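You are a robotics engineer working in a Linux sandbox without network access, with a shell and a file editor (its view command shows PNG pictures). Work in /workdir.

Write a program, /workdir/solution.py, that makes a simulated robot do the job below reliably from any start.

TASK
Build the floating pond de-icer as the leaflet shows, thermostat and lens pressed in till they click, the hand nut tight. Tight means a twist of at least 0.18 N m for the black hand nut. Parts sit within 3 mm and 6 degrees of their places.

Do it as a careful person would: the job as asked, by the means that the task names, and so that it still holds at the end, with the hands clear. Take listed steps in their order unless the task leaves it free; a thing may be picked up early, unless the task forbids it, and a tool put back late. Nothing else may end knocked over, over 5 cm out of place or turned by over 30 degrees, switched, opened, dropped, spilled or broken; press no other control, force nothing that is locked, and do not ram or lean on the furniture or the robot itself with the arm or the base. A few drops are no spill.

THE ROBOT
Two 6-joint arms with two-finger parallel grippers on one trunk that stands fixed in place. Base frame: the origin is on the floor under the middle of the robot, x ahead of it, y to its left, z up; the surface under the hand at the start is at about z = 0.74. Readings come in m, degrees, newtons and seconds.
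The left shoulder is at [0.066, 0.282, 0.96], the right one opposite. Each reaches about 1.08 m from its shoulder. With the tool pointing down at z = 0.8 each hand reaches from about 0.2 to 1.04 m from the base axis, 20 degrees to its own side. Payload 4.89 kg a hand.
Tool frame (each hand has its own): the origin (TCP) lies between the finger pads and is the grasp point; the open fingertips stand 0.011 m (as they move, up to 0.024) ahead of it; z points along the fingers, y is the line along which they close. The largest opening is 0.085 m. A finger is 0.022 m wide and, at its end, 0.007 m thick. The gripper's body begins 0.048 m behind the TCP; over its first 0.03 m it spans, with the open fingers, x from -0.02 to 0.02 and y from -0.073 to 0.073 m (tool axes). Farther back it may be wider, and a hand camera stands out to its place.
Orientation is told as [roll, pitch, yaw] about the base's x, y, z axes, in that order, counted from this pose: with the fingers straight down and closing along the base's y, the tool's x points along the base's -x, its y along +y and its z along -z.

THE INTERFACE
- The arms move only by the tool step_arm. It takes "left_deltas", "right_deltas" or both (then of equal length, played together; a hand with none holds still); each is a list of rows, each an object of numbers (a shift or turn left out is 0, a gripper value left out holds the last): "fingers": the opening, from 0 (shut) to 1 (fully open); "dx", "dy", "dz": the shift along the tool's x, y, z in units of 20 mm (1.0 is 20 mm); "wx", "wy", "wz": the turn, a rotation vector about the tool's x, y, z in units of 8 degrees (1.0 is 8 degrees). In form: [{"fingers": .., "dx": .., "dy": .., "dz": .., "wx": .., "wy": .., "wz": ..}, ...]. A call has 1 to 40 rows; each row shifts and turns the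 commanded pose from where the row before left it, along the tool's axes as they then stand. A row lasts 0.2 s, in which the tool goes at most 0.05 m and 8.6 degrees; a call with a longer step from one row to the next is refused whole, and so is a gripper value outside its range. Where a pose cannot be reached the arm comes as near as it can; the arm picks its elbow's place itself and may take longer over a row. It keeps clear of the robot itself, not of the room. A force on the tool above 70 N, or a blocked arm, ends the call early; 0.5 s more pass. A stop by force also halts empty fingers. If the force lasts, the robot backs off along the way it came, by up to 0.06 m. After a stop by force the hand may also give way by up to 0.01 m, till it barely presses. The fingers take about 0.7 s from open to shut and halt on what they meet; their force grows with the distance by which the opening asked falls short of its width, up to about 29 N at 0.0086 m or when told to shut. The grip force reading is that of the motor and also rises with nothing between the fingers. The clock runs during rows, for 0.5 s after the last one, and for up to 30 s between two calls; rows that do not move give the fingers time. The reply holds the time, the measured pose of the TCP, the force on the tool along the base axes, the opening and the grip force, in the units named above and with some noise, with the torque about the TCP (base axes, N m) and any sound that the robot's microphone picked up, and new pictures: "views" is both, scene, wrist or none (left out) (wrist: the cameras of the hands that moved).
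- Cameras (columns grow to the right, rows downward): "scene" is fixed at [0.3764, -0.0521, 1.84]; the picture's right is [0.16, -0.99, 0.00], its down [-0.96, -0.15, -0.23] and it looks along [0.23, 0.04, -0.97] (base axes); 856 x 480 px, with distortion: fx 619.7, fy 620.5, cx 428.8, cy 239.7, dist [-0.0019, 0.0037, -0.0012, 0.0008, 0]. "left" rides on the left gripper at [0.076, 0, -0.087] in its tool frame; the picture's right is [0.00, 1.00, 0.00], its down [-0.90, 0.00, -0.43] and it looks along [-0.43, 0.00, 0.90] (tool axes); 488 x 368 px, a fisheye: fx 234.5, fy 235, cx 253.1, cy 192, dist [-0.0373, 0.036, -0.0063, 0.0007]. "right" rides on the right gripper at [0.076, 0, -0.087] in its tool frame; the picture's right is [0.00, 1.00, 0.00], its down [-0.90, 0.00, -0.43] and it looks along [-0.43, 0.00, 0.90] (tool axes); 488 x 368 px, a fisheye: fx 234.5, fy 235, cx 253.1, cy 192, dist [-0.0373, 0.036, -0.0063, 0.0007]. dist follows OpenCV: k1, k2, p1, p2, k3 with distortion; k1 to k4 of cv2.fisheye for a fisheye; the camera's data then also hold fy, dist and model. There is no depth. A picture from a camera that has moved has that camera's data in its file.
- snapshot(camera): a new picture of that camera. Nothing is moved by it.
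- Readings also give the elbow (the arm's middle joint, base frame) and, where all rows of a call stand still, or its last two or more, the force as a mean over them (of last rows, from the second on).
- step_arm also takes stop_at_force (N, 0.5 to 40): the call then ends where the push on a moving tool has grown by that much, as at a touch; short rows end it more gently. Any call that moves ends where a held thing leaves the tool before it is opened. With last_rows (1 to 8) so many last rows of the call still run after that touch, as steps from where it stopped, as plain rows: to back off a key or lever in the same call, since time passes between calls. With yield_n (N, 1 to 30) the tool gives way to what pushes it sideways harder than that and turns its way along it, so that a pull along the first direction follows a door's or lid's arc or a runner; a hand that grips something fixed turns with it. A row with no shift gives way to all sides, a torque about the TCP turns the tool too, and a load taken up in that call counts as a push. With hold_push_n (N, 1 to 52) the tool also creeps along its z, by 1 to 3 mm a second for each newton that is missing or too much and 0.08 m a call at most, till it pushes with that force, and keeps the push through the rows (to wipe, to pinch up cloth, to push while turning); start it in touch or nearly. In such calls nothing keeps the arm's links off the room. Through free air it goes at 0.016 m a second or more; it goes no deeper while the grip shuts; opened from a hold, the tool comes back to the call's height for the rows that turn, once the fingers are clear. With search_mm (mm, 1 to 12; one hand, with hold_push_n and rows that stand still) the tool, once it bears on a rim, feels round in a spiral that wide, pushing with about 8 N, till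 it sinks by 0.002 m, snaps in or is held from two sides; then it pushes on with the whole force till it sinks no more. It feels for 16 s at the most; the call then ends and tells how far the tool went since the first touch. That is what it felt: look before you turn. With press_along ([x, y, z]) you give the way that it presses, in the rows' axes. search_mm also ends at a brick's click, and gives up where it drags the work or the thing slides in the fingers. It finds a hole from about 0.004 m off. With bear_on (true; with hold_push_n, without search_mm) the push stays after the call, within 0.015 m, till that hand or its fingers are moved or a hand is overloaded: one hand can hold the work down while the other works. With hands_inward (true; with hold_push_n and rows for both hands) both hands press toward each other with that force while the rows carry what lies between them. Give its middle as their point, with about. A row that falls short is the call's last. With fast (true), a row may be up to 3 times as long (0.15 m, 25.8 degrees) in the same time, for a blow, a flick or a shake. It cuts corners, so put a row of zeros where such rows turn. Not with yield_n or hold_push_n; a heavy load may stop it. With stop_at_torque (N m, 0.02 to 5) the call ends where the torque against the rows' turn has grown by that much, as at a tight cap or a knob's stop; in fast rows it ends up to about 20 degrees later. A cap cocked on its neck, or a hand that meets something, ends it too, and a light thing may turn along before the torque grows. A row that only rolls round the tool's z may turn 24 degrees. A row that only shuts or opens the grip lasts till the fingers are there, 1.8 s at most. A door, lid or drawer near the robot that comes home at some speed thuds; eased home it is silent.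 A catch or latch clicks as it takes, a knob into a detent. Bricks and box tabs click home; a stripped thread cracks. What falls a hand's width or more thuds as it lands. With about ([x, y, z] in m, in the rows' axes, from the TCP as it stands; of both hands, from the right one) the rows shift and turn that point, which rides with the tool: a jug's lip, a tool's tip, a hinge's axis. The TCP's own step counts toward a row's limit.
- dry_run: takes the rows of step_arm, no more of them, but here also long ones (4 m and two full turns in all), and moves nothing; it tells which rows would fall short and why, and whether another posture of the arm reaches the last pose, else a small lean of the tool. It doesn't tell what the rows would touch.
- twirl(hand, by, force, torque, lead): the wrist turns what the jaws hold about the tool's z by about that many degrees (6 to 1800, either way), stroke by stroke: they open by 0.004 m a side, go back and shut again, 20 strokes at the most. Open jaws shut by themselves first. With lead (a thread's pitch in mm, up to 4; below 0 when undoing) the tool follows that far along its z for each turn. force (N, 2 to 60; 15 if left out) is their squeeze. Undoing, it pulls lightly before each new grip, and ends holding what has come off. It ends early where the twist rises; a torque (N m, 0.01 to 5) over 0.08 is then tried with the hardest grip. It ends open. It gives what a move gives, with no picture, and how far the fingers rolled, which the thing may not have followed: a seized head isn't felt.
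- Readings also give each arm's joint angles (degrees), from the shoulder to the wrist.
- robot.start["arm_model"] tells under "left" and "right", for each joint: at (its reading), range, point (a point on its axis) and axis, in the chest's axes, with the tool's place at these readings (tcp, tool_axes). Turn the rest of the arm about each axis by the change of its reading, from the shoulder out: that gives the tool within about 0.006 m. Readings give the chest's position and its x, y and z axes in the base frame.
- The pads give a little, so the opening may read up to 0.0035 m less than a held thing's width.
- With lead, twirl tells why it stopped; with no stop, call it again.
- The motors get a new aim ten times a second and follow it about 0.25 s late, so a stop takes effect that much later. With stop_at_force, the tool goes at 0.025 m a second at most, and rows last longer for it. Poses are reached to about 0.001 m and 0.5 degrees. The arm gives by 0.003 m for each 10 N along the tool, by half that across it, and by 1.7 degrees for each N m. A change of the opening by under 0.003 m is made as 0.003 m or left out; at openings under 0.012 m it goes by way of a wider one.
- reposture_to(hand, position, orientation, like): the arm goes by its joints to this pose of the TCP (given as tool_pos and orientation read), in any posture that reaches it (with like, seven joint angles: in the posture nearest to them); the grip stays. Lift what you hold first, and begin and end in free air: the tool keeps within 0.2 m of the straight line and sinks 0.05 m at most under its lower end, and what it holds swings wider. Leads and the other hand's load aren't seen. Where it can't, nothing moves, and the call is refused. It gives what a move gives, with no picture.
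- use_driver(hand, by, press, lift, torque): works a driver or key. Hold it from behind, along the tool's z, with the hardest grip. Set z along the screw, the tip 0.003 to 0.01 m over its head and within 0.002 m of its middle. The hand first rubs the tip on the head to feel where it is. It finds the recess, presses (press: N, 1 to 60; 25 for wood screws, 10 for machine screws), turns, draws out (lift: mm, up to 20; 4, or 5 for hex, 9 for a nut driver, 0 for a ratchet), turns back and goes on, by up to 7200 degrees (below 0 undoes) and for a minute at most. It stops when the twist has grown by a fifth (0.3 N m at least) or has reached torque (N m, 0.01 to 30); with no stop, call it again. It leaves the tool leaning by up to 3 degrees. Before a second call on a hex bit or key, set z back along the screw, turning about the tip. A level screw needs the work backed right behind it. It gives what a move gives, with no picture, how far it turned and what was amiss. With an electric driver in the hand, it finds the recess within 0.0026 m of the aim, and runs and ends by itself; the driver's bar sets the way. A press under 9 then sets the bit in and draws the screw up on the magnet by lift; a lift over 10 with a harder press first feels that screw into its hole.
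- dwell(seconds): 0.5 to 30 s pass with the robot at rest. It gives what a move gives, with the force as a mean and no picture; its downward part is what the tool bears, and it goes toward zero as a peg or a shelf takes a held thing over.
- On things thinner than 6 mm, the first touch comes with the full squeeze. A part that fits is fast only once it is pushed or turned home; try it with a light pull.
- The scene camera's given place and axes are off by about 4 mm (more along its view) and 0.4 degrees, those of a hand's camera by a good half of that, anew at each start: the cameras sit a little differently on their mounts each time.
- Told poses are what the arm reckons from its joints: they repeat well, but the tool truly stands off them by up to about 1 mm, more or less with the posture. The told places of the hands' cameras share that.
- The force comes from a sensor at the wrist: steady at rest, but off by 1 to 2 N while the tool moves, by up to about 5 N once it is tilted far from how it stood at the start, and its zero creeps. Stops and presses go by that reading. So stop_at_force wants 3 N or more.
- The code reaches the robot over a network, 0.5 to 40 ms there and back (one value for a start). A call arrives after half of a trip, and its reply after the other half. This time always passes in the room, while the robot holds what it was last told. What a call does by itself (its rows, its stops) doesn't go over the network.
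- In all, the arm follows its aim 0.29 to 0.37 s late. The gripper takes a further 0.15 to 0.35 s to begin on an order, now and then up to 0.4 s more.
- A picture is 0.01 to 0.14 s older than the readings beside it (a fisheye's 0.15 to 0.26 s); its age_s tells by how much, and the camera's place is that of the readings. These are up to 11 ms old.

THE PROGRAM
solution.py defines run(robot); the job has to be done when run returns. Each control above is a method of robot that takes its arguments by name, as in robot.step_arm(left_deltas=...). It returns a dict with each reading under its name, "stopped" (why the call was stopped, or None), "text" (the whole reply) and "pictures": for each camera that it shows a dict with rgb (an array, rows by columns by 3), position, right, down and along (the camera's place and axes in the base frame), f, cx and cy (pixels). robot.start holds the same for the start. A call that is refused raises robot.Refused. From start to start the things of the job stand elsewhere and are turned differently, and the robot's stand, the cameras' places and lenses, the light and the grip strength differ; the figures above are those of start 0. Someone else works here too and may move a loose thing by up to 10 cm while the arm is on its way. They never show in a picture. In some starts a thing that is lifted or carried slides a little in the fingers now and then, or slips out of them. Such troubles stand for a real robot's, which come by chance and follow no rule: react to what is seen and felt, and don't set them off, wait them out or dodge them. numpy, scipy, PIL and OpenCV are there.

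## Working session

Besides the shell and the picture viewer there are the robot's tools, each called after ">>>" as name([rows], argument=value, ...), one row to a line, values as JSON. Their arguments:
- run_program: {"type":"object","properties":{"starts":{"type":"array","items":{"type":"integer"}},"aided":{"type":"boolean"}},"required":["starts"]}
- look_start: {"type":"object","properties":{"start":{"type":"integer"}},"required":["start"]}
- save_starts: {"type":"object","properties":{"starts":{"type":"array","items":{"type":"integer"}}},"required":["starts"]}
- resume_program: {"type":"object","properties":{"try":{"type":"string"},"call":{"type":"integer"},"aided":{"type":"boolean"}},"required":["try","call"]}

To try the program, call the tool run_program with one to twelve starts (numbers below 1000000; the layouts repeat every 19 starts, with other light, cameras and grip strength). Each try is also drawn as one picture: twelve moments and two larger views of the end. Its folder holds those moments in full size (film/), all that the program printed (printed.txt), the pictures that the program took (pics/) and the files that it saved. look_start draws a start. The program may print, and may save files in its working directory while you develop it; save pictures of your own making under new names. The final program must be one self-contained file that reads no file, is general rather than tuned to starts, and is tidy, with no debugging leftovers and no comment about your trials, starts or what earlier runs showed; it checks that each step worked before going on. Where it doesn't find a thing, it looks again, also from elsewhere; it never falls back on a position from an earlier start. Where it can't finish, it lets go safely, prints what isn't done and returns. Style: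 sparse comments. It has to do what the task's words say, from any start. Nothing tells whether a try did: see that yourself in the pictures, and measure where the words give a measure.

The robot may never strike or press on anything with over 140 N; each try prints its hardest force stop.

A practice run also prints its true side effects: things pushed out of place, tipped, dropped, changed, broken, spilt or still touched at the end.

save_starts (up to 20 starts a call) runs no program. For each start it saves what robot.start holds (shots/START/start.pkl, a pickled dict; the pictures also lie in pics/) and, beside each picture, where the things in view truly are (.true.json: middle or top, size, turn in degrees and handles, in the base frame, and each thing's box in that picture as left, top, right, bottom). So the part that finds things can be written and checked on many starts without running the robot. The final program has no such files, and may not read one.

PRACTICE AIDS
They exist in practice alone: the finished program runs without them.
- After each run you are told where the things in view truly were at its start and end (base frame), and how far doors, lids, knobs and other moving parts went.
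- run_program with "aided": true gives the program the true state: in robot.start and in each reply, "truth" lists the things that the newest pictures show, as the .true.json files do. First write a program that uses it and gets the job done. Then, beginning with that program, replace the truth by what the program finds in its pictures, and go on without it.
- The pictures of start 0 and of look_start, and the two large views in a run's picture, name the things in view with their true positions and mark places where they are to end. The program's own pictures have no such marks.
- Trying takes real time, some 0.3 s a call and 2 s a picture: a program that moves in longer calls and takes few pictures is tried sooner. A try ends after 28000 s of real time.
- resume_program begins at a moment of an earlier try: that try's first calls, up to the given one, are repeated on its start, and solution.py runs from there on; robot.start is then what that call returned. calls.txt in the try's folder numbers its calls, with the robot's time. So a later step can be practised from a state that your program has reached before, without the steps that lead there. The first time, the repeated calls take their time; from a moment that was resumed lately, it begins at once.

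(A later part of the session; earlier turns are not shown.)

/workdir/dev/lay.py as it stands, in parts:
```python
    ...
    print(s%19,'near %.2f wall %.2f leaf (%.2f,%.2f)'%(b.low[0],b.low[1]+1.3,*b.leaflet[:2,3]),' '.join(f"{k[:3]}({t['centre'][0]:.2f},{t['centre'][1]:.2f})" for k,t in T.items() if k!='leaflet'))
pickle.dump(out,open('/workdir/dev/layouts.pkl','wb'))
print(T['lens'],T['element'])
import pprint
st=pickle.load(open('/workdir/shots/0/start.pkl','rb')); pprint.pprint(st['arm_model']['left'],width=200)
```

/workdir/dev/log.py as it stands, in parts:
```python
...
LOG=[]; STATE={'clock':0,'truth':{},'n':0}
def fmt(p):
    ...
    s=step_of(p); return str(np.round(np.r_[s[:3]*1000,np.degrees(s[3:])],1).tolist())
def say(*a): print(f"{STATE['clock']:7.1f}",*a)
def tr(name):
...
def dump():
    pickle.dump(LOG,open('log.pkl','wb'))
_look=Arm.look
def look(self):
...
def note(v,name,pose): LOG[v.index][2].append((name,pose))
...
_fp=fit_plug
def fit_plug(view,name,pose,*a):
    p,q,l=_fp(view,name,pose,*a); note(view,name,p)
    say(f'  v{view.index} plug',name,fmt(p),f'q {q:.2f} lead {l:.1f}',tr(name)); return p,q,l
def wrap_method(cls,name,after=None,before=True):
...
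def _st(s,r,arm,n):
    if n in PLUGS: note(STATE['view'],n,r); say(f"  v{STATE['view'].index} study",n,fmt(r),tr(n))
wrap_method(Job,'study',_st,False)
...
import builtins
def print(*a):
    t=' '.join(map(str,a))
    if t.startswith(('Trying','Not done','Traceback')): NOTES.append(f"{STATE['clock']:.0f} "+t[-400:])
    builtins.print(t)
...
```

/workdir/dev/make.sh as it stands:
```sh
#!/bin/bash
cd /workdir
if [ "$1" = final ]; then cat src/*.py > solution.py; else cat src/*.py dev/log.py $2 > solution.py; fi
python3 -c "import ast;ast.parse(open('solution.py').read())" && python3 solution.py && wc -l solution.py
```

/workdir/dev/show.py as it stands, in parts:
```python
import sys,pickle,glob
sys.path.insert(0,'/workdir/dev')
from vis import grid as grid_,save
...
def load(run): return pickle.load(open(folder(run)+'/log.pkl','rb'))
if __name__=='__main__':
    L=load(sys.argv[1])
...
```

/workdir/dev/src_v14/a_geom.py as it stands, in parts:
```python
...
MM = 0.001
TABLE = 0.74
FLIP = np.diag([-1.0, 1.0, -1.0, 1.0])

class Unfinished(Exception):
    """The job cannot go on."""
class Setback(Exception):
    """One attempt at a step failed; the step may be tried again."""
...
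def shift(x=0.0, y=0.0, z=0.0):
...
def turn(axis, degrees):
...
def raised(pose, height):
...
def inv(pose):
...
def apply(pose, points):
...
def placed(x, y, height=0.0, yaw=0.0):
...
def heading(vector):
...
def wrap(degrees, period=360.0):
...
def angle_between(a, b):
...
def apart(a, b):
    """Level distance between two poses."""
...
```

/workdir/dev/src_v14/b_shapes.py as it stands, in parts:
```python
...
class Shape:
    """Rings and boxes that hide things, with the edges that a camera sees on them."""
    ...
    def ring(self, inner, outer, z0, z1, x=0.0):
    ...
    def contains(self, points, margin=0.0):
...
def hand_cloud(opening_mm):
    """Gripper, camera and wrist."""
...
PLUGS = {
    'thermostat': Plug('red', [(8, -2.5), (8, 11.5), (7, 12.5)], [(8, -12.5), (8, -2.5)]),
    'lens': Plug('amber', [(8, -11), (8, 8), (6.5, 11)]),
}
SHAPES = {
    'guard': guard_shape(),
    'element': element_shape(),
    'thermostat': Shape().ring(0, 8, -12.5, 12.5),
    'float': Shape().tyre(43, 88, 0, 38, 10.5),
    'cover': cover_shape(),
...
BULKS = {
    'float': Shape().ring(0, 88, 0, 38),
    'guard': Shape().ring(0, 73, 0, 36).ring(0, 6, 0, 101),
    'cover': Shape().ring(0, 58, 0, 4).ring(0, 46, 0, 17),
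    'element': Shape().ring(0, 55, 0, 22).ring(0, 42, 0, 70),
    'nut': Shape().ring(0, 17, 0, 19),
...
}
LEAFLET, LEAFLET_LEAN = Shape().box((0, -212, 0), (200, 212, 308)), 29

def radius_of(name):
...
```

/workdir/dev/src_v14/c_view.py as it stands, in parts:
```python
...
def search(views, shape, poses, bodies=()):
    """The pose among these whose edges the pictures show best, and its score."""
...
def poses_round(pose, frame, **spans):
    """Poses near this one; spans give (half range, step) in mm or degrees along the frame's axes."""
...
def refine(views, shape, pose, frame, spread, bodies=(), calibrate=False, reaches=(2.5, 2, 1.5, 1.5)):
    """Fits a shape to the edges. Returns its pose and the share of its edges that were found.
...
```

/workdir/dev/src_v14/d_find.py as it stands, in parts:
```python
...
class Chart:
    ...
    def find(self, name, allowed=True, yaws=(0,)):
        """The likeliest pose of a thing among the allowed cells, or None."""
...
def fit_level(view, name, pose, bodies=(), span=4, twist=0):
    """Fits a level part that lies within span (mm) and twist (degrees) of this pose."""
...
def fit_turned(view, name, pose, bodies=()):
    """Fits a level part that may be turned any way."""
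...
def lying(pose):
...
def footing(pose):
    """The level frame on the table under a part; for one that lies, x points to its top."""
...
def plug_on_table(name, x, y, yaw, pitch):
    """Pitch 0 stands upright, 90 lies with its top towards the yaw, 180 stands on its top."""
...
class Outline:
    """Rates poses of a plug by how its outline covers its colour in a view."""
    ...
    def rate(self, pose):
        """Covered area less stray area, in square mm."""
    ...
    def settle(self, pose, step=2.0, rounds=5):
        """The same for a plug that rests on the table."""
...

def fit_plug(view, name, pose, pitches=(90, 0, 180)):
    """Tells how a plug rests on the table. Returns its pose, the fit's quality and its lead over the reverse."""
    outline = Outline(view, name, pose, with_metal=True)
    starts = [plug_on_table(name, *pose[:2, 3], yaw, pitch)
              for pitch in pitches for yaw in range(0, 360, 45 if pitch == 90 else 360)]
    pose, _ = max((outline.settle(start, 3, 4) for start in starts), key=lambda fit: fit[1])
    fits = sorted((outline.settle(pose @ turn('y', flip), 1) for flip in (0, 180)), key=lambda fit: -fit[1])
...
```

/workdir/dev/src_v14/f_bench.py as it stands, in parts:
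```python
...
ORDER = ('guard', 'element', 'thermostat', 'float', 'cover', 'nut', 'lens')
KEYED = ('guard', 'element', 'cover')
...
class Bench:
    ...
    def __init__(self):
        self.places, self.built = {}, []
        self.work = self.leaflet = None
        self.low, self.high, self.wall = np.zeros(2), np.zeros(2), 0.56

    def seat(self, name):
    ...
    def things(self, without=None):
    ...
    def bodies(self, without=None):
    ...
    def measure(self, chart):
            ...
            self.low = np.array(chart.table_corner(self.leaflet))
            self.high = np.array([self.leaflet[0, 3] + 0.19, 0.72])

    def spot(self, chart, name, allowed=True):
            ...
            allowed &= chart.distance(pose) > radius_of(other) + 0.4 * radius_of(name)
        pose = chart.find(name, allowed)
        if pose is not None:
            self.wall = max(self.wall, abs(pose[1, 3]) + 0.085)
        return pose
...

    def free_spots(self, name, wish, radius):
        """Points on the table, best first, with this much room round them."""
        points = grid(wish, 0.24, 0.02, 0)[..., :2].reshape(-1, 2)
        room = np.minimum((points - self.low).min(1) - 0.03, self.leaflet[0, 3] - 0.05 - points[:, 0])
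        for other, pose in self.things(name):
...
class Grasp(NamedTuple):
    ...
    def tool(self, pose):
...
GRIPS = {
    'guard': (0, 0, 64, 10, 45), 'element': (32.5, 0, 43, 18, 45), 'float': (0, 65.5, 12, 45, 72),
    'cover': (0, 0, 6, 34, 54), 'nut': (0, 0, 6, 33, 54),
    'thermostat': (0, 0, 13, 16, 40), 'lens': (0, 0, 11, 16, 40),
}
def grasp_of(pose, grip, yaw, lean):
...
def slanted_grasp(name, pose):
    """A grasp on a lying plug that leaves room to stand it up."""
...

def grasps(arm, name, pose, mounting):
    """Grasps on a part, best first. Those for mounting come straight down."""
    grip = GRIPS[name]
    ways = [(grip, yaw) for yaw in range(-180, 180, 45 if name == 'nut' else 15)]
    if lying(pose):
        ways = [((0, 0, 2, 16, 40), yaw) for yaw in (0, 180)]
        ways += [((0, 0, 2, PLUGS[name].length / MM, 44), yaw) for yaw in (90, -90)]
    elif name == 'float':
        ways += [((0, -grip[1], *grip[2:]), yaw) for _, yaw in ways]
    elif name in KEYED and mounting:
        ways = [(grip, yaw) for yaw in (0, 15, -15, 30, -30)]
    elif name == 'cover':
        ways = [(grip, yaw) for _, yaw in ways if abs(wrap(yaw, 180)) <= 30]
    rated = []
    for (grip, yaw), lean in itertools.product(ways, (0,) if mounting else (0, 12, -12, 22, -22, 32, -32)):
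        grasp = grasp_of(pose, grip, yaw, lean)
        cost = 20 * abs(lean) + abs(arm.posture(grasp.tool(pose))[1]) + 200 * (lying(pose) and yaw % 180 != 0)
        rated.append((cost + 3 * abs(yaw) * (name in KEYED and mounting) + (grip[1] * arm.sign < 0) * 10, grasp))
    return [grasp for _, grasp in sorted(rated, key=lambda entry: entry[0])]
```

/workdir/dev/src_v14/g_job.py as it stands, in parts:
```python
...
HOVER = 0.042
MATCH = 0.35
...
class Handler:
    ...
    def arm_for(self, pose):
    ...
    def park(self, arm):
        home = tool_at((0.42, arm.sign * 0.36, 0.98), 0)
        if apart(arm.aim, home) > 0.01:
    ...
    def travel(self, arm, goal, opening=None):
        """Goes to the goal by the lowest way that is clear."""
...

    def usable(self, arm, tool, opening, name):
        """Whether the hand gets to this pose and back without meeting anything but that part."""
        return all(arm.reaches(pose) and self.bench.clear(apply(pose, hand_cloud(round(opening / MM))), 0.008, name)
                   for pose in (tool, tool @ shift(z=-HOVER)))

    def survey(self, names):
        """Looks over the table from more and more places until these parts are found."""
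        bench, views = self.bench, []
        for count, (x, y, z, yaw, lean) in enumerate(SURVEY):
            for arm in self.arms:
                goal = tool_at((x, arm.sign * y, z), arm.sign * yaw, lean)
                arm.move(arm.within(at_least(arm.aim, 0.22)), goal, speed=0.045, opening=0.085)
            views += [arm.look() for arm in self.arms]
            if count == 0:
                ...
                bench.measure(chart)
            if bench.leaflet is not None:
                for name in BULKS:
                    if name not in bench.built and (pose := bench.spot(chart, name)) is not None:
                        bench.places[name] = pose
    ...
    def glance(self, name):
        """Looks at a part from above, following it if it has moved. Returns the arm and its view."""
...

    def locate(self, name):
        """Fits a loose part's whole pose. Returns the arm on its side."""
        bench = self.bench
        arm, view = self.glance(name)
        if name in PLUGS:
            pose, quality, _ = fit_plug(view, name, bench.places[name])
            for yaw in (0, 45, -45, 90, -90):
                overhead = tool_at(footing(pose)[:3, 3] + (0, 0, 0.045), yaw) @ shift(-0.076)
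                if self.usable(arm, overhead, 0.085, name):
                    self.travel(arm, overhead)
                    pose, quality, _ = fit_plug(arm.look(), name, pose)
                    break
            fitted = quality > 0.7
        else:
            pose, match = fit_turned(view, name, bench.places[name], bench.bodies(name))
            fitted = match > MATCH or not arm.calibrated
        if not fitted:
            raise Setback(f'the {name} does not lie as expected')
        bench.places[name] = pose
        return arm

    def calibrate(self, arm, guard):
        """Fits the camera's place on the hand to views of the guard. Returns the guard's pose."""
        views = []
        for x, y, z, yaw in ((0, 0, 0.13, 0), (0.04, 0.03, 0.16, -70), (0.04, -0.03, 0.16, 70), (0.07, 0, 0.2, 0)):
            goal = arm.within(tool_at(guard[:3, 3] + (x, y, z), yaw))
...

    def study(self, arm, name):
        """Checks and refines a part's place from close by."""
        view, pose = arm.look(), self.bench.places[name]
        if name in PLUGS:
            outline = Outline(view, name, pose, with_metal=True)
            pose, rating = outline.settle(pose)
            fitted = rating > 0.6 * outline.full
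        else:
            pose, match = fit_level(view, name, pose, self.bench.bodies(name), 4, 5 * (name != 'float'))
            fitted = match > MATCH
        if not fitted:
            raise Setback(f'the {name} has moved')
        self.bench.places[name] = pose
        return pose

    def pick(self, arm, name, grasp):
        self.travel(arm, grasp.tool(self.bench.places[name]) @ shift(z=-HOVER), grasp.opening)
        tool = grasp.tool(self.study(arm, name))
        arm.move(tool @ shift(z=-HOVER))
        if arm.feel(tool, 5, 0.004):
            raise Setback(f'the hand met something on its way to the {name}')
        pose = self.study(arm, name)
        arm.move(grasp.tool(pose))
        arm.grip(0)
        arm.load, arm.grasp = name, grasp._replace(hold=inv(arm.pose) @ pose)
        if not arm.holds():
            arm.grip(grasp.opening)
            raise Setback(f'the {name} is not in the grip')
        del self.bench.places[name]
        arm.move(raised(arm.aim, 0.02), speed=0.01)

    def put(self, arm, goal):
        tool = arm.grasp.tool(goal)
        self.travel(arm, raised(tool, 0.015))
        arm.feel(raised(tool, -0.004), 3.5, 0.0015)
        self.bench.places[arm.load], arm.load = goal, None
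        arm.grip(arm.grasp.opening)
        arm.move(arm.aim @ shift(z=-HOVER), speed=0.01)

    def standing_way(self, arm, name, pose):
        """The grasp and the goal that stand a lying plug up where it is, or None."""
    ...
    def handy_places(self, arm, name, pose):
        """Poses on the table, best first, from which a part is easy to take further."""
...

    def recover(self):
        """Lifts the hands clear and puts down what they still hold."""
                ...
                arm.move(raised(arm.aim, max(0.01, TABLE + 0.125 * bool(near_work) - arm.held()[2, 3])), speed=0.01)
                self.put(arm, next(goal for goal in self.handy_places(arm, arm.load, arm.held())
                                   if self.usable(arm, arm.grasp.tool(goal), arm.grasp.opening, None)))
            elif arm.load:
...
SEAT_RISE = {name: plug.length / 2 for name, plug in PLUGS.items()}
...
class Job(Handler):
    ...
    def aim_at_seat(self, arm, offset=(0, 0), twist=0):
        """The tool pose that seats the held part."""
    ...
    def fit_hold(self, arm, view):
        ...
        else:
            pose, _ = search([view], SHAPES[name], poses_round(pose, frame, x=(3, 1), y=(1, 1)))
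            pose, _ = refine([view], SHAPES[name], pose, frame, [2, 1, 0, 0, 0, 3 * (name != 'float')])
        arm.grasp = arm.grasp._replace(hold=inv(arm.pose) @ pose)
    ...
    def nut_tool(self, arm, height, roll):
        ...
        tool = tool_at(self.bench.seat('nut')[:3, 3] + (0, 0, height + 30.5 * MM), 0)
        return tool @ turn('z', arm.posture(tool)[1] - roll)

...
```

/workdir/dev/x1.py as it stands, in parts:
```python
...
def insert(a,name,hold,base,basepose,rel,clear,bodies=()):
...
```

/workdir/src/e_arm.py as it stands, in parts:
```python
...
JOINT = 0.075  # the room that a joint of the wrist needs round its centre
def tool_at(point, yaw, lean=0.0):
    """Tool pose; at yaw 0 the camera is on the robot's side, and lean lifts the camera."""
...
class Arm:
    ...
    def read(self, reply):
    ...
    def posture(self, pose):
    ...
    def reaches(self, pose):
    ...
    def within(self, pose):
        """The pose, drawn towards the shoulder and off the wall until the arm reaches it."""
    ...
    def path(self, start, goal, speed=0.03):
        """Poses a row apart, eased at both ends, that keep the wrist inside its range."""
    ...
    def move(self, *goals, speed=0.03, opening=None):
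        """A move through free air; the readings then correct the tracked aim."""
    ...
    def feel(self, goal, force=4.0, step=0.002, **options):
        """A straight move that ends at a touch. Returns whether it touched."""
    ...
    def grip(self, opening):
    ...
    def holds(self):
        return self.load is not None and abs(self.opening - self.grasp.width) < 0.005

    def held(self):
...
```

```bash
cd /workdir && python3 - <<'E'
def sub(f,a,b,n=1):
    s=open(f).read(); assert s.count(a)>=1,(f,a); assert n!=1 or s.count(a)==1,(f,a,s.count(a)); open(f,'w').write(s.replace(a,b))
def between(f,a,b,new):
    s=open(f).read(); i=s.index(a); j=s.index(b,i) if b else len(s); open(f,'w').write(s[:i]+new+s[j:])
f='src/f_bench.py'
sub(f,"        self.low, self.high, self.wall = np.zeros(2), np.zeros(2), 0.56\n","        self.low, self.high = np.zeros(2), np.zeros(2)\n")
sub(f,"self.high = np.array([self.leaflet[0, 3] + 0.19, 0.72])","self.high = np.array([self.leaflet[0, 3] + 0.19, self.low[1] + TABLE_WIDTH])")
between(f,"        pose = chart.find(name, allowed)\n","    def free_spots",'''        return chart.find(name, allowed)

    def clear(self, points, margin, without=None):
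        """Whether these points keep off the table, the fence on its left, its posts and what stands on it."""
        if points[:, 2].min() < TABLE - MM or points[:, 1].max() > self.high[1] - margin:
            return False
        solids = [(BULKS[name], shift(*pose[:3, 3])) for name, pose in self.things(without)]
        solids += [(POST, placed(self.high[0], y)) for y in (self.low[1], self.high[1])]
        solids.append((LEAFLET, self.leaflet @ turn('y', LEAFLET_LEAN)))
        return not any(shape.contains(apply(inv(pose), points), margin).any() for shape, pose in solids)

''')
sub(f,"room = np.minimum((points - self.low).min(1) - 0.03, self.leaflet[0, 3] - 0.05 - points[:, 0])","room = np.minimum(points - self.low - 0.03, self.high - 0.24 - points).min(1)")
sub(f,"arm.posture(grasp.tool(pose))[1]","arm.posture(grasp.tool(pose)).roll")
sub('src/a_geom.py',"TABLE = 0.74\n","TABLE, TABLE_WIDTH = 0.74, 1.3\n")
sub('src/b_shapes.py',"LEAFLET, LEAFLET_LEAN =","POST = Shape().ring(0, 80, 0, 1000)\nLEAFLET, LEAFLET_LEAN =")

f='src/g_job.py'
sub(f,"home = tool_at((0.42, arm.sign * 0.36, 0.98), 0)","home = arm.within(tool_at((0.40, arm.sign * 0.36, 0.98), 0))")
between(f,"    def usable(self","    def survey",'''    def usable(self, arm, tool, opening, name):
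        """Whether the hand gets to this pose and back without meeting anything but that part."""
        for pose in (tool, tool @ shift(z=-HOVER)):
            joints = arm.posture(pose).joints
            if not (arm.reaches(pose) and joints[:, 2].min() > TABLE + 2 * JOINT and self.bench.clear(joints, JOINT)
                    and self.bench.clear(apply(pose, hand_cloud(round(opening / MM))), 0.008, name)):
                return False
        return True

    def can_hold(self, arm, grasp, name, pose):
        return self.usable(arm, grasp.tool(pose), grasp.opening, name)

''')
sub(f,"goal = tool_at((x, arm.sign * y, z), arm.sign * yaw, lean)","goal = arm.within(tool_at((x, arm.sign * y, z), arm.sign * yaw, lean))")
sub(f,'''            if bench.leaflet is not None:
                for name in BULKS:''','''            if bench.leaflet is not None:
                self.arms[0].wall = bench.high[1]
                for name in BULKS:''')
between(f,"    def locate(self","    def calibrate",'''    def locate(self, name):
        """Fits a loose part's whole pose. Returns the arm on its side."""
        bench = self.bench
        on_top = name in bench.places and bench.places[name][2, 2] < -0.5
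        arm, view = self.glance(name)
        if name in PLUGS:
            # from above, the two ends of a standing lens look alike
            pitches = (90, 180 * on_top) if name == 'lens' else (90, 0, 180)
            pose, quality = fit_plug(view, name, bench.places[name], pitches)
            for yaw in (0, 45, -45, 90, -90, 135, -135):
                overhead = tool_at(footing(pose)[:3, 3] + (0, 0, 0.045), yaw) @ shift(-0.076)
                if self.usable(arm, overhead, 0.085, name):
                    self.travel(arm, overhead)
                    pose, quality = fit_plug(arm.look(), name, pose, pitches)
                    break
            fitted = quality > 0.7
        else:
            pose, match = fit_turned(view, name, bench.places[name], bench.bodies(name))
            fitted = match > MATCH or not arm.calibrated
        if not fitted:
            raise Setback(f'the {name} does not lie as expected')
        bench.places[name] = pose
        return arm

''')
between(f,"    def study(self","    def put(self",'''    def study(self, arm, name):
        """Checks and refines a part's place from close by. Returns by how much its reverse fits better."""
        view, pose, doubt = arm.look(), self.bench.places[name], 0.0
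        if name in PLUGS:
            outline = Outline(view, name, pose, with_metal=True)
            pose, rating = outline.settle(pose)
            doubt = outline.settle(pose @ UPSIDE_DOWN, 1)[1] - rating
            fitted = rating > 0.6 * outline.full
        else:
            pose, match = fit_level(view, name, pose, self.bench.bodies(name), 4, 5 * (name != 'float'))
            fitted = match > MATCH
        if not fitted:
            raise Setback(f'the {name} has moved')
        self.bench.places[name] = pose
        return doubt

    def pick(self, arm, name, grasp):
        places = self.bench.places
        self.travel(arm, grasp.tool(places[name]) @ shift(z=-HOVER), grasp.opening)
        doubt = self.study(arm, name)
        arm.move(grasp.tool(places[name]) @ shift(z=-HOVER))
        if arm.feel(grasp.tool(places[name]), 5, 0.004):
            raise Setback(f'the hand met something on its way to the {name}')
        if doubt + self.study(arm, name) > 2 and not lying(places[name]):
            places[name] = places[name] @ UPSIDE_DOWN
            raise Setback(f'the {name} stands on its other end')
        arm.move(grasp.tool(places[name]))
        arm.grip(0)
        arm.load = name
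        arm.grasp = grasp if name == 'float' else grasp._replace(hold=inv(arm.pose) @ places[name])
        if not arm.holds():
            arm.grip(grasp.opening)
            raise Setback(f'the {name} is not in the grip')
        del places[name]
        arm.move(raised(arm.aim, 0.02), speed=0.01)

''')
between(f,"    def standing_way(self","    def recover",'''    def handy_spots(self, arm, name):
        if name == 'guard':
            return self.bench.free_spots(name, (0.56, 0), 0.1)[:12]
        spots = self.bench.free_spots(name, (0.5, arm.sign * 0.23), radius_of(name) + 0.025)
        return [spot for spot in spots if spot[1] * arm.sign > 0.05][:24]

    def tippings(self, arm, name, pose):
        """Grasps and goals that stand a lying plug up, or lay one down that stands on its top."""
        spots = [pose[:2, 3]] * int(pose[0, 3] < 0.8) + self.handy_spots(arm, name)
        for yaw in [heading(pose[:3, 2])] if lying(pose) else range(-135, 136, 45):
            flip = np.eye(4) if lying(pose) else inv(plug_on_table(name, *pose[:2, 3], yaw, 0)) @ pose
            grasp = slanted_grasp(name, plug_on_table(name, 0, 0, 0, 90))
            grasp = grasp._replace(hold=grasp.hold @ flip)
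            if self.can_hold(arm, grasp, name, pose):
                for spot, change in itertools.product(spots, (0, 45, -45)):
                    goal = plug_on_table(name, *spot, yaw + change, 0 if lying(pose) else 90) @ flip
                    if self.can_hold(arm, grasp, name, goal):
                        yield grasp, goal

    def shifts(self, arm, name, pose):
        """Grasps and goals that bring a part to a place from which it is easy to take further."""
        options = [grasp for grasp in grasps(arm, name, pose, False) if self.can_hold(arm, grasp, name, pose)]
        for spot in self.handy_spots(arm, name):
            if lying(pose):
                goals = [plug_on_table(name, *spot, arm.sign * yaw, 90) for yaw in (45, 90, 0, -45, -90)]
                goals = (goal for goal in goals if any(self.tippings(arm, name, goal)))
            else:
                goals = [placed(*spot) @ inv(footing(pose)) @ pose]
            for goal in goals:
                yield from ((grasp, goal) for grasp in options if self.can_hold(arm, grasp, name, goal))

    def relocate(self, arm, name):
        pose = self.bench.places[name]
        tippings = self.tippings(arm, name, pose) if name in PLUGS and pose[2, 2] < 0.5 else ()
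        for grasp, goal in itertools.chain(tippings, self.shifts(arm, name, pose)):
            self.pick(arm, name, grasp)
            return self.put(arm, goal)
        raise Unfinished(f'the {name} is out of reach')

    def fetch(self, name):
        """Takes a part in the grasp that mounts it. Returns the arm."""
        for _ in range(6):
            arm = self.locate(name)
            pose = self.bench.places[name]
            for grasp in grasps(arm, name, pose, True) if pose[2, 2] > 0.5 else ():
                if self.can_hold(arm, grasp, name, pose):
                    self.pick(arm, name, grasp)
                    return arm
            self.relocate(arm, name)
        raise Setback(f'the {name} cannot be taken upright')

''')
sub(f,'''                self.put(arm, next(goal for goal in self.handy_places(arm, arm.load, arm.held())
                                   if self.usable(arm, arm.grasp.tool(goal), arm.grasp.opening, None)))''','''                rise = 8 * MM if lying(arm.held()) else SEAT_RISE.get(arm.load, 0)
                goals = (shift(*spot, TABLE + rise) @ shift(*-arm.held()[:3, 3]) @ arm.held()
                         for spot in self.handy_spots(arm, arm.load))
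                self.put(arm, next(goal for goal in goals if self.can_hold(arm, arm.grasp, arm.load, goal)))''')
sub(f,"arm.posture(tool)[1] - roll","arm.posture(tool).roll - roll")
sub(f,'''            pose, _ = search([view], SHAPES[name], poses_round(pose, frame, x=(3, 1), y=(1, 1)))
            pose, _ = refine([view], SHAPES[name], pose, frame, [2, 1, 0, 0, 0, 3 * (name != 'float')])''','''            free = name != 'float'
            pose, _ = search([view], SHAPES[name], poses_round(pose, frame, x=(3, 1), y=(free, 1)))
            pose, _ = refine([view], SHAPES[name], pose, frame, [2, free, 0, 0, 0, 3 * free])''')
sub('src/a_geom.py',"FLIP = np.diag([-1.0, 1.0, -1.0, 1.0])","FLIP = UPSIDE_DOWN = np.diag([-1.0, 1.0, -1.0, 1.0])")
between('src/d_find.py',"def fit_plug(",None,'''def fit_plug(view, name, pose, pitches):
    """Tells how a plug rests on the table. Returns its pose and the fit's quality."""
    outline = Outline(view, name, pose, with_metal=True)
    starts = [plug_on_table(name, *pose[:2, 3], yaw, pitch)
              for pitch in pitches for yaw in range(0, 360, 45 if pitch == 90 else 360)]
    pose, _ = max((outline.settle(start, 3, 4) for start in starts), key=lambda fit: fit[1])
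    ways = [pose] + [pose @ UPSIDE_DOWN] * int(lying(pose))
    pose, rating = max((outline.settle(way, 1) for way in ways), key=lambda fit: fit[1])
    return pose, rating / outline.full


''')
f='dev/log.py'
sub(f,'''def say(*a): print(f"{STATE['clock']:7.1f}",*a)''','''TRACE=[]
def say(*a): TRACE.append(' '.join([f"{STATE['clock']:7.1f}",*map(str,a)]))''')
sub(f,"    pickle.dump(LOG,open('log.pkl','wb'))","    pickle.dump(LOG,open('log.pkl','wb')); open('trace.txt','w').write('\\n'.join(TRACE)+'\\n')")
sub(f,'''    p,q,l=_fp(view,name,pose,*a); note(view,name,p)
    say(f'  v{view.index} plug',name,fmt(p),f'q {q:.2f} lead {l:.1f}',tr(name)); return p,q,l''','''    p,q=_fp(view,name,pose,*a); note(view,name,p)
    o=Outline(view,name,p,True); l=o.rate(p)-o.settle(p@FLIP,1)[1]
    say(f'  v{view.index} plug',name,fmt(p),f'q {q:.2f} lead {l:.1f}',tr(name)); return p,q''')
sub(f,'''    if n in PLUGS: note(STATE['view'],n,r); say(f"  v{STATE['view'].index} study",n,fmt(r),tr(n))''','''    p=s.bench.places[n]
    if n in PLUGS: note(STATE['view'],n,p); say(f"  v{STATE['view'].index} study",n,fmt(p),'doubt %.1f'%r,tr(n))''')
between(f,"def print(*a):","_init=",'''def print(*a):
    t=' '.join(map(str,a)); say('!!',t); builtins.print(f"{STATE['clock']:.0f}",t[-330:])
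''')
between(f,"        say('\\n'*1",None,'''        builtins.print('END %.0f s, cpu %.0f calls %d views %d'%(STATE['clock'],time.process_time(),STATE['n'],len(LOG))); dump()
''')
E
cat > dev/plan.py <<'E'
import sys,time; sys.path.insert(0,'/workdir/dev')
from show import *
LAY=pickle.load(open('/workdir/dev/layouts.pkl','rb'))
class R:
    start=pickle.load(open('/workdir/shots/0/start.pkl','rb'))
rng=np.random.default_rng(int(sys.argv[1]) if len(sys.argv)>1 else 0)
def simulate(L,jitter):
    j=Job(R); b=j.bench; b.leaflet=L['leaflet']; b.low=L['low']; b.high=np.array([b.leaflet[0,3]+.19,b.low[1]+1.3]); j.arms[0].wall=b.high[1]
    for n in ORDER:
        t=L['T'][n]; c=t['centre']
        b.places[n]=plug_on_table(n,*c[:2],t['yaw'],90) if n in PLUGS else placed(*c[:2],0,t['yaw']+90)
    if jitter:
        n=rng.choice(ORDER); p=b.places[n]
        for _ in range(200):
            a=rng.uniform(0,6.28); q=shift(*p[:3,3]+rng.uniform(.03,.1)*np.array([np.cos(a),np.sin(a),0]))@turn('z',rng.uniform(0,360))@shift(*-p[:3,3])@p
            x,y,_=apply(inv(b.leaflet),q[:3,3])
            if all(apart(q,o)>radius_of(n)+radius_of(m)+.01 for m,o in b.things(n)) and (x<-radius_of(n)-.01 or abs(y)>.22+radius_of(n)) and (q[:2,3]>b.low+.08).all() and (q[:2,3]<b.high-.05).all(): b.places[n]=q; break
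    log=[]
    j.locate=lambda n:j.arm_for(b.places[n])
    def pick(arm,n,g):
        t=g.tool(b.places[n]); arm.load=n; arm.grasp=g; log.append(f"{n[:2]}{angle_between(t[:3,2],[0,0,-1]):.0f}"); j.last=b.places.pop(n)
    def put(arm,goal): b.places[arm.load]=goal; arm.load=None; log[-1]+='>(%.2f,%.2f)'%tuple(goal[:2,3])
    j.pick,j.put=pick,put
    try:
        j.relocate(j.locate('guard'),'guard'); b.work=b.places.pop('guard'); b.built.append('guard')
        for n in ORDER[1:]:
            arm=j.fetch(n); t=j.aim_at_seat(arm)
            if not arm.reaches(t): log.append('SEAT!')
            arm.load=None; b.built.append(n)
    except (Unfinished,Setback) as e: log.append('FAIL '+str(e)+str(np.round(b.places[n][:2,3],2))+' leaf'+str(np.round(b.leaflet[:2,3],2)))
    return ' '.join(log)
if __name__=='__main__':
  for k,L in sorted(LAY.items()):
    if len(sys.argv)==1: t=time.time(); print(k,simulate(L,False),'%.1fs'%(time.time()-t))
    else:
        for _ in range(int(sys.argv[2])):
            r=simulate(L,True)
            if 'FAIL' in r or '!' in r: print(k,r)
E
dev/make.sh && python3 dev/plan.py
```

```text
1544 solution.py
0 gu0>(0.54,-0.02) el0 th0>(0.50,-0.23) th55>(0.50,-0.23) th0 fl0 co0 nu0 le0>(0.50,0.23) le55>(0.50,0.23) le0 0.5s
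1 gu0>(0.56,0.08) el0 th0>(0.50,-0.23) th55>(0.50,-0.23) th0 fl0 co0 nu0 le55>(0.50,0.25) le0 0.3s
2 gu0>(0.56,0.00) el0 th55>(0.50,-0.23) th0 fl0 co0 nu12>(0.50,-0.23) nu0 le0>(0.50,0.23) le55>(0.50,0.23) le0 0.5s
3 gu0>(0.56,0.00) el0 th0>(0.50,-0.23) th55>(0.50,-0.23) th0 fl0 co0 nu0 le0>(0.50,0.23) le55>(0.50,0.23) le0 0.4s
4 gu0>(0.50,0.12) el0 th0>(0.50,-0.23) th55>(0.50,-0.23) th0 fl0 co0 nu0 le0>(0.48,0.29) le55>(0.50,0.33) le0 0.5s
5 gu0>(0.56,0.00) el0 th55>(0.67,-0.41) th0 fl0 co0 nu0 le0>(0.50,0.23) le55>(0.50,0.23) le0 0.4s
6 gu0>(0.50,-0.00) el0 th0>(0.50,0.23) th55>(0.50,0.23) th0 fl0 co0 nu0 le0>(0.50,0.23) le55>(0.50,0.23) le0 0.4s
7 gu0>(0.46,0.14) el0 th0>(0.50,-0.23) th55>(0.50,-0.23) th0 fl0 co0 nu0 le0>(0.54,0.29) le55>(0.56,0.29) le0 0.5s
8 gu0>(0.56,-0.02) el0 th55>(0.58,-0.28) th0 fl0 co0 nu0 le0>(0.50,0.23) le55>(0.50,0.23) le0 0.4s
9 gu0>(0.56,0.00) el0 th55>(0.79,-0.29) th0 fl0 co0 nu0 le55>(0.50,0.23) le0 0.3s
10 gu0>(0.56,0.00) el0 th0>(0.50,-0.23) th55>(0.50,-0.23) th0 fl0 co0 nu0 le0>(0.50,0.23) le55>(0.50,0.23) le0 0.5s
11 gu0>(0.54,0.00) el0 th0>(0.50,-0.23) th55>(0.50,-0.23) th0 fl0 co0 nu0 le0>(0.50,0.23) le55>(0.50,0.23) le0 0.5s
12 gu0>(0.56,0.00) el0 th55>(0.67,-0.42) th0 fl0 co0 nu0 le0>(0.50,-0.23) le55>(0.50,-0.23) le0 0.4s
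13 gu0>(0.56,0.00) el0 th0>(0.50,-0.23) th55>(0.50,-0.23) th0 fl0 co0 nu0 FAIL the lens is out of reach[1.   0.23] leaf[ 0.94 -0.02] 0.8s
14 gu0>(0.52,0.10) el0 th0>(0.48,0.25) th55>(0.48,0.25) th0 fl0 co0 nu0 le0>(0.50,0.27) le55>(0.50,0.31) le0 0.5s
15 gu0>(0.46,0.06) el0 th0>(0.50,0.23) th55>(0.50,0.25) th0 fl0 co0 nu0 le12>(0.50,0.23) le55>(0.48,0.27) le0 0.5s
16 gu0>(0.62,0.00) el0 th0>(0.50,-0.23) th55>(0.50,-0.23) th0 fl0 co0 nu0 le0>(0.50,0.23) le55>(0.50,0.23) le0 0.5s
17 gu0>(0.54,0.00) el0 th55>(0.75,-0.22) th0 fl0 co0 nu0 le55>(0.50,0.23) le0 0.3s
18 gu0>(0.42,0.00) el0 th55>(0.60,-0.45) th0 fl0 co0 nu0 le0>(0.50,0.23) le55>(0.48,0.23) le0 0.4s
```

```bash
cd /workdir && cat > dev/p13.py <<'E'
import sys; sys.path.insert(0,'/workdir/dev')
from plan import *
L=LAY[13]; print(L['T']['lens'],L['T'].get('leaflet'),L['leaflet'][:2,3],heading(L['leaflet'][:3,0]))
j=Job(R); b=j.bench; b.leaflet=L['leaflet']; b.low=L['low']; b.high=np.array([b.leaflet[0,3]+.19,b.low[1]+1.3]); j.arms[0].wall=b.high[1]
t=L['T']['lens']; p=plug_on_table('lens',*t['centre'][:2],t['yaw'],90); arm=j.arms[0]
for g in grasps(arm,'lens',p,False):
    T=g.tool(p); s=arm.posture(T); h=arm.posture(T@shift(z=-HOVER))
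    print(np.round(T[:3,2],2),'w',g.width,'spare %.3f %.3f roll %.0f'%(s.spare,h.spare,s.roll),'joints',b.clear(s.joints,JOINT),'hand',[b.clear(apply(T,hand_cloud(round(g.opening/MM))),m,'lens') for m in (0,.004,.008)])
E
python3 dev/p13.py
```

```text
{'name': 'amber lens', 'centre': [1.001, 0.229, 0.748], 'size': [0.016, 0.016, 0.022], 'yaw': -173.0, 'tilt': 90, 'foot_top_z': [0.74, 0.756], 'box': [196, 277, 205, 288]} None [ 0.945 -0.018] 0.0
[ 0.  0. -1.] w 0.016 spare -0.035 -0.039 roll 10 joints True hand [False, False, False]
[ 0.  0. -1.] w 0.016 spare -0.035 -0.039 roll -170 joints True hand [False, False, False]
[-0.21 -0.03 -0.98] w 0.016 spare -0.090 -0.103 roll 10 joints False hand [False, False, False]
[ 0.21  0.03 -0.98] w 0.016 spare 0.015 0.021 roll 11 joints True hand [False, False, False]
[ 0.  0. -1.] w 0.022 spare -0.035 -0.039 roll -80 joints True hand [False, False, False]
[ 0.  0. -1.] w 0.022 spare -0.035 -0.039 roll 100 joints True hand [False, False, False]
[ 0.21  0.03 -0.98] w 0.016 spare 0.015 0.021 roll -169 joints True hand [False, False, False]
[-0.21 -0.03 -0.98] w 0.016 spare -0.090 -0.103 roll -170 joints False hand [False, False, False]
[-0.37 -0.05 -0.93] w 0.016 spare -0.137 -0.156 roll 9 joints False hand [False, False, False]
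[ 0.37  0.05 -0.93] w 0.016 spare 0.052 0.066 roll 11 joints True hand [False, False, False]
[-0.03  0.21 -0.98] w 0.022 spare -0.054 -0.061 roll -76 joints False hand [False, False, False]
[ 0.03 -0.21 -0.98] w 0.022 spare -0.019 -0.020 roll -83 joints True hand [True, True, True]
[ 0.03 -0.21 -0.98] w 0.022 spare -0.019 -0.020 roll 97 joints True hand [False, False, False]
[-0.03  0.21 -0.98] w 0.022 spare -0.054 -0.061 roll 104 joints False hand [False, False, False]
[ 0.37  0.05 -0.93] w 0.016 spare 0.052 0.066 roll -169 joints True hand [False, False, False]
[-0.37 -0.05 -0.93] w 0.016 spare -0.137 -0.156 roll -171 joints False hand [False, False, False]
[-0.53 -0.06 -0.85] w 0.016 spare -0.184 -0.208 roll 8 joints False hand [False, False, False]
[ 0.53  0.06 -0.85] w 0.016 spare 0.082 0.104 roll 10 joints True hand [False, False, False]
[-0.05  0.37 -0.93] w 0.022 spare -0.071 -0.080 roll -73 joints False hand [False, False, False]
[ 0.05 -0.37 -0.93] w 0.022 spare -0.008 -0.007 roll -85 joints True hand [True, True, True]
[ 0.05 -0.37 -0.93] w 0.022 spare -0.008 -0.007 roll 95 joints True hand [False, False, False]
[-0.05  0.37 -0.93] w 0.022 spare -0.071 -0.080 roll 107 joints False hand [False, False, False]
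[ 0.53  0.06 -0.85] w 0.016 spare 0.082 0.104 roll -170 joints True hand [False, False, False]
[-0.53 -0.06 -0.85] w 0.016 spare -0.184 -0.208 roll -172 joints False hand [False, False, False]
[-0.06  0.53 -0.85] w 0.022 spare -0.089 -0.101 roll -69 joints False hand [False, False, False]
[ 0.06 -0.53 -0.85] w 0.022 spare 0.001 0.003 roll -88 joints True hand [True, True, True]
[ 0.06 -0.53 -0.85] w 0.022 spare 0.001 0.003 roll 92 joints True hand [False, False, False]
[-0.06  0.53 -0.85] w 0.022 spare -0.089 -0.101 roll 111 joints False hand [False, False, False]
```

View /workdir/shots/13/pics/000_scene.png

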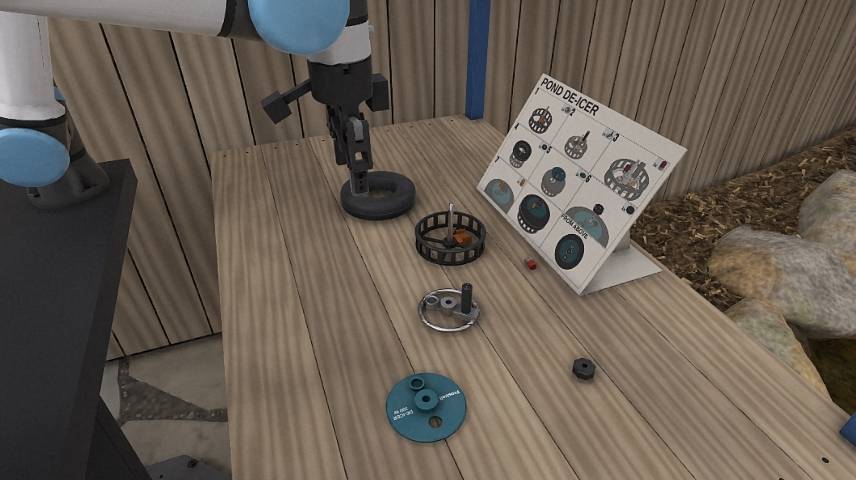

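```bash
cd /workdir && python3 - <<'E'
exec(open('/dev/stdin').read()) if False else None
def sub(f,a,b,n=1):
    s=open(f).read(); assert s.count(a)>=1,(f,a); assert n!=1 or s.count(a)==1,(f,a,s.count(a)); open(f,'w').write(s.replace(a,b))
def between(f,a,b,new):
    s=open(f).read(); i=s.index(a); j=s.index(b,i) if b else len(s); open(f,'w').write(s[:i]+new+s[j:])
open('dev/ed.py','w').write('''def sub(f,a,b,n=1):
    f='/workdir/'+f; s=open(f).read(); assert s.count(a)>=1,(f,a); assert n!=1 or s.count(a)==1,(f,a,s.count(a)); open(f,'w').write(s.replace(a,b))
def between(f,a,b,new):
    f='/workdir/'+f; s=open(f).read(); i=s.index(a); j=s.index(b,i) if b else len(s); open(f,'w').write(s[:i]+new+s[j:])
''')
between('src/f_bench.py',"def grasps(",None,'''def grasps(arm, name, pose, mounting):
    """Grasps on a part, best first. Those for mounting come straight down."""
    grip = GRIPS[name]
    ways = [(grip, yaw, 0) for yaw in range(-180, 180, 45 if name == 'nut' else 15)]
    if lying(pose):
        ways = [((0, 0, 2, PLUGS[name].length / MM if yaw % 180 else 16, 40), yaw + skew, 5 * (yaw % 180) + 25 * abs(skew))
                for yaw in (0, 90, 180, -90) for skew in (0, 12, -12, 24, -24)]
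    elif name == 'float':
        ways += [((0, -grip[1], *grip[2:]), yaw, 0) for _, yaw, _ in ways]
    elif name in KEYED and mounting:
        ways = [(grip, yaw, 3 * abs(yaw)) for yaw in (0, 15, -15, 30, -30)]
    elif name == 'cover':
        ways = [way for way in ways if abs(wrap(way[1], 180)) <= 30]
    rated = []
    for (grip, yaw, cost), lean in itertools.product(ways, (0,) if mounting else (0, 12, -12, 22, -22, 32, -32)):
        grasp = grasp_of(pose, grip, yaw, lean)
        cost += 20 * abs(lean) + abs(arm.posture(grasp.tool(pose)).roll) + 10 * (grip[1] * arm.sign < 0)
        rated.append((cost, grasp))
    return [grasp for _, grasp in sorted(rated, key=lambda entry: entry[0])]


''')
sub('src/e_arm.py',"return self.load is not None and abs(self.opening - self.grasp.width) < 0.005","return self.load is not None and -0.005 < self.opening - self.grasp.width < 0.011")
E
dev/make.sh && python3 dev/plan.py | grep -e '^13' -e '^15' -e FAIL; time python3 dev/plan.py 1 25
```

```text
1544 solution.py
13 gu0>(0.56,0.00) el0 th0>(0.50,-0.23) th55>(0.50,-0.23) th0 fl0 co0 nu0 le32>(0.50,0.23) le55>(0.50,0.23) le0 0.5s
15 gu0>(0.46,0.06) el0 th0>(0.50,0.23) th55>(0.50,0.25) th0 fl0 co0 nu0 le12>(0.50,0.23) le55>(0.48,0.27) le0 0.8s
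10 gu0>(0.56,0.00) el0 th12>(0.36,0.25) th55>(0.36,0.25) th22>(0.36,0.25) th12>(0.36,0.25) th12>(0.36,0.25) th12>(0.36,0.25) FAIL the thermostat cannot be taken upright[0.36 0.25] leaf[0.85 0.  ]
10 gu0>(0.56,0.00) el0 th22>(0.36,0.25) th55>(0.36,0.25) th22>(0.36,0.25) th12>(0.36,0.25) th12>(0.36,0.25) th12>(0.36,0.25) FAIL the thermostat cannot be taken upright[0.36 0.25] leaf[0.85 0.  ]
real	5m39.633s
user	5m39.563s
sys	0m0.052s
```

```bash
cd /workdir && python3 - <<'E'
exec(open('dev/ed.py').read())
f='src/g_job.py'
sub(f,'''                    if self.can_hold(arm, grasp, name, goal):
                        yield grasp, goal
''','''                    if self.can_hold(arm, grasp, name, goal) and (lying(goal) or self.mounting_grasp(arm, name, goal)):
                        yield grasp, goal
''')
sub(f,'''                goals = [placed(*spot) @ inv(footing(pose)) @ pose]
''','''                goals = [placed(*spot) @ inv(footing(pose)) @ pose]
                goals = (goal for goal in goals if self.mounting_grasp(arm, name, goal))
''')
sub(f,'''    def tippings(self''','''    def mounting_grasp(self, arm, name, pose):
        return next((grasp for grasp in grasps(arm, name, pose, True) if self.can_hold(arm, grasp, name, pose)), None)

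    def tippings(self''')
sub(f,'''            for grasp in grasps(arm, name, pose, True) if pose[2, 2] > 0.5 else ():
                if self.can_hold(arm, grasp, name, pose):
                    self.pick(arm, name, grasp)
                    return arm
''','''            if pose[2, 2] > 0.5 and (grasp := self.mounting_grasp(arm, name, pose)):
                self.pick(arm, name, grasp)
                return arm
''')
E
dev/make.sh && python3 dev/plan.py | cut -c1-170 | grep -e '^13' -e '^10' -e FAIL; ls runs | tail -3
```

```text
1547 solution.py
10 gu0>(0.56,0.00) el0 th0>(0.50,-0.23) th55>(0.50,-0.23) th0 fl0 co0 nu0 le0>(0.50,0.23) le55>(0.50,0.23) le0 0.8s
13 gu0>(0.56,0.00) el0 th0>(0.50,-0.23) th55>(0.50,-0.23) th0 fl0 co0 nu0 le32>(0.50,0.23) le55>(0.50,0.23) le0 0.5s
014_start45
014_start46
014_start47
```

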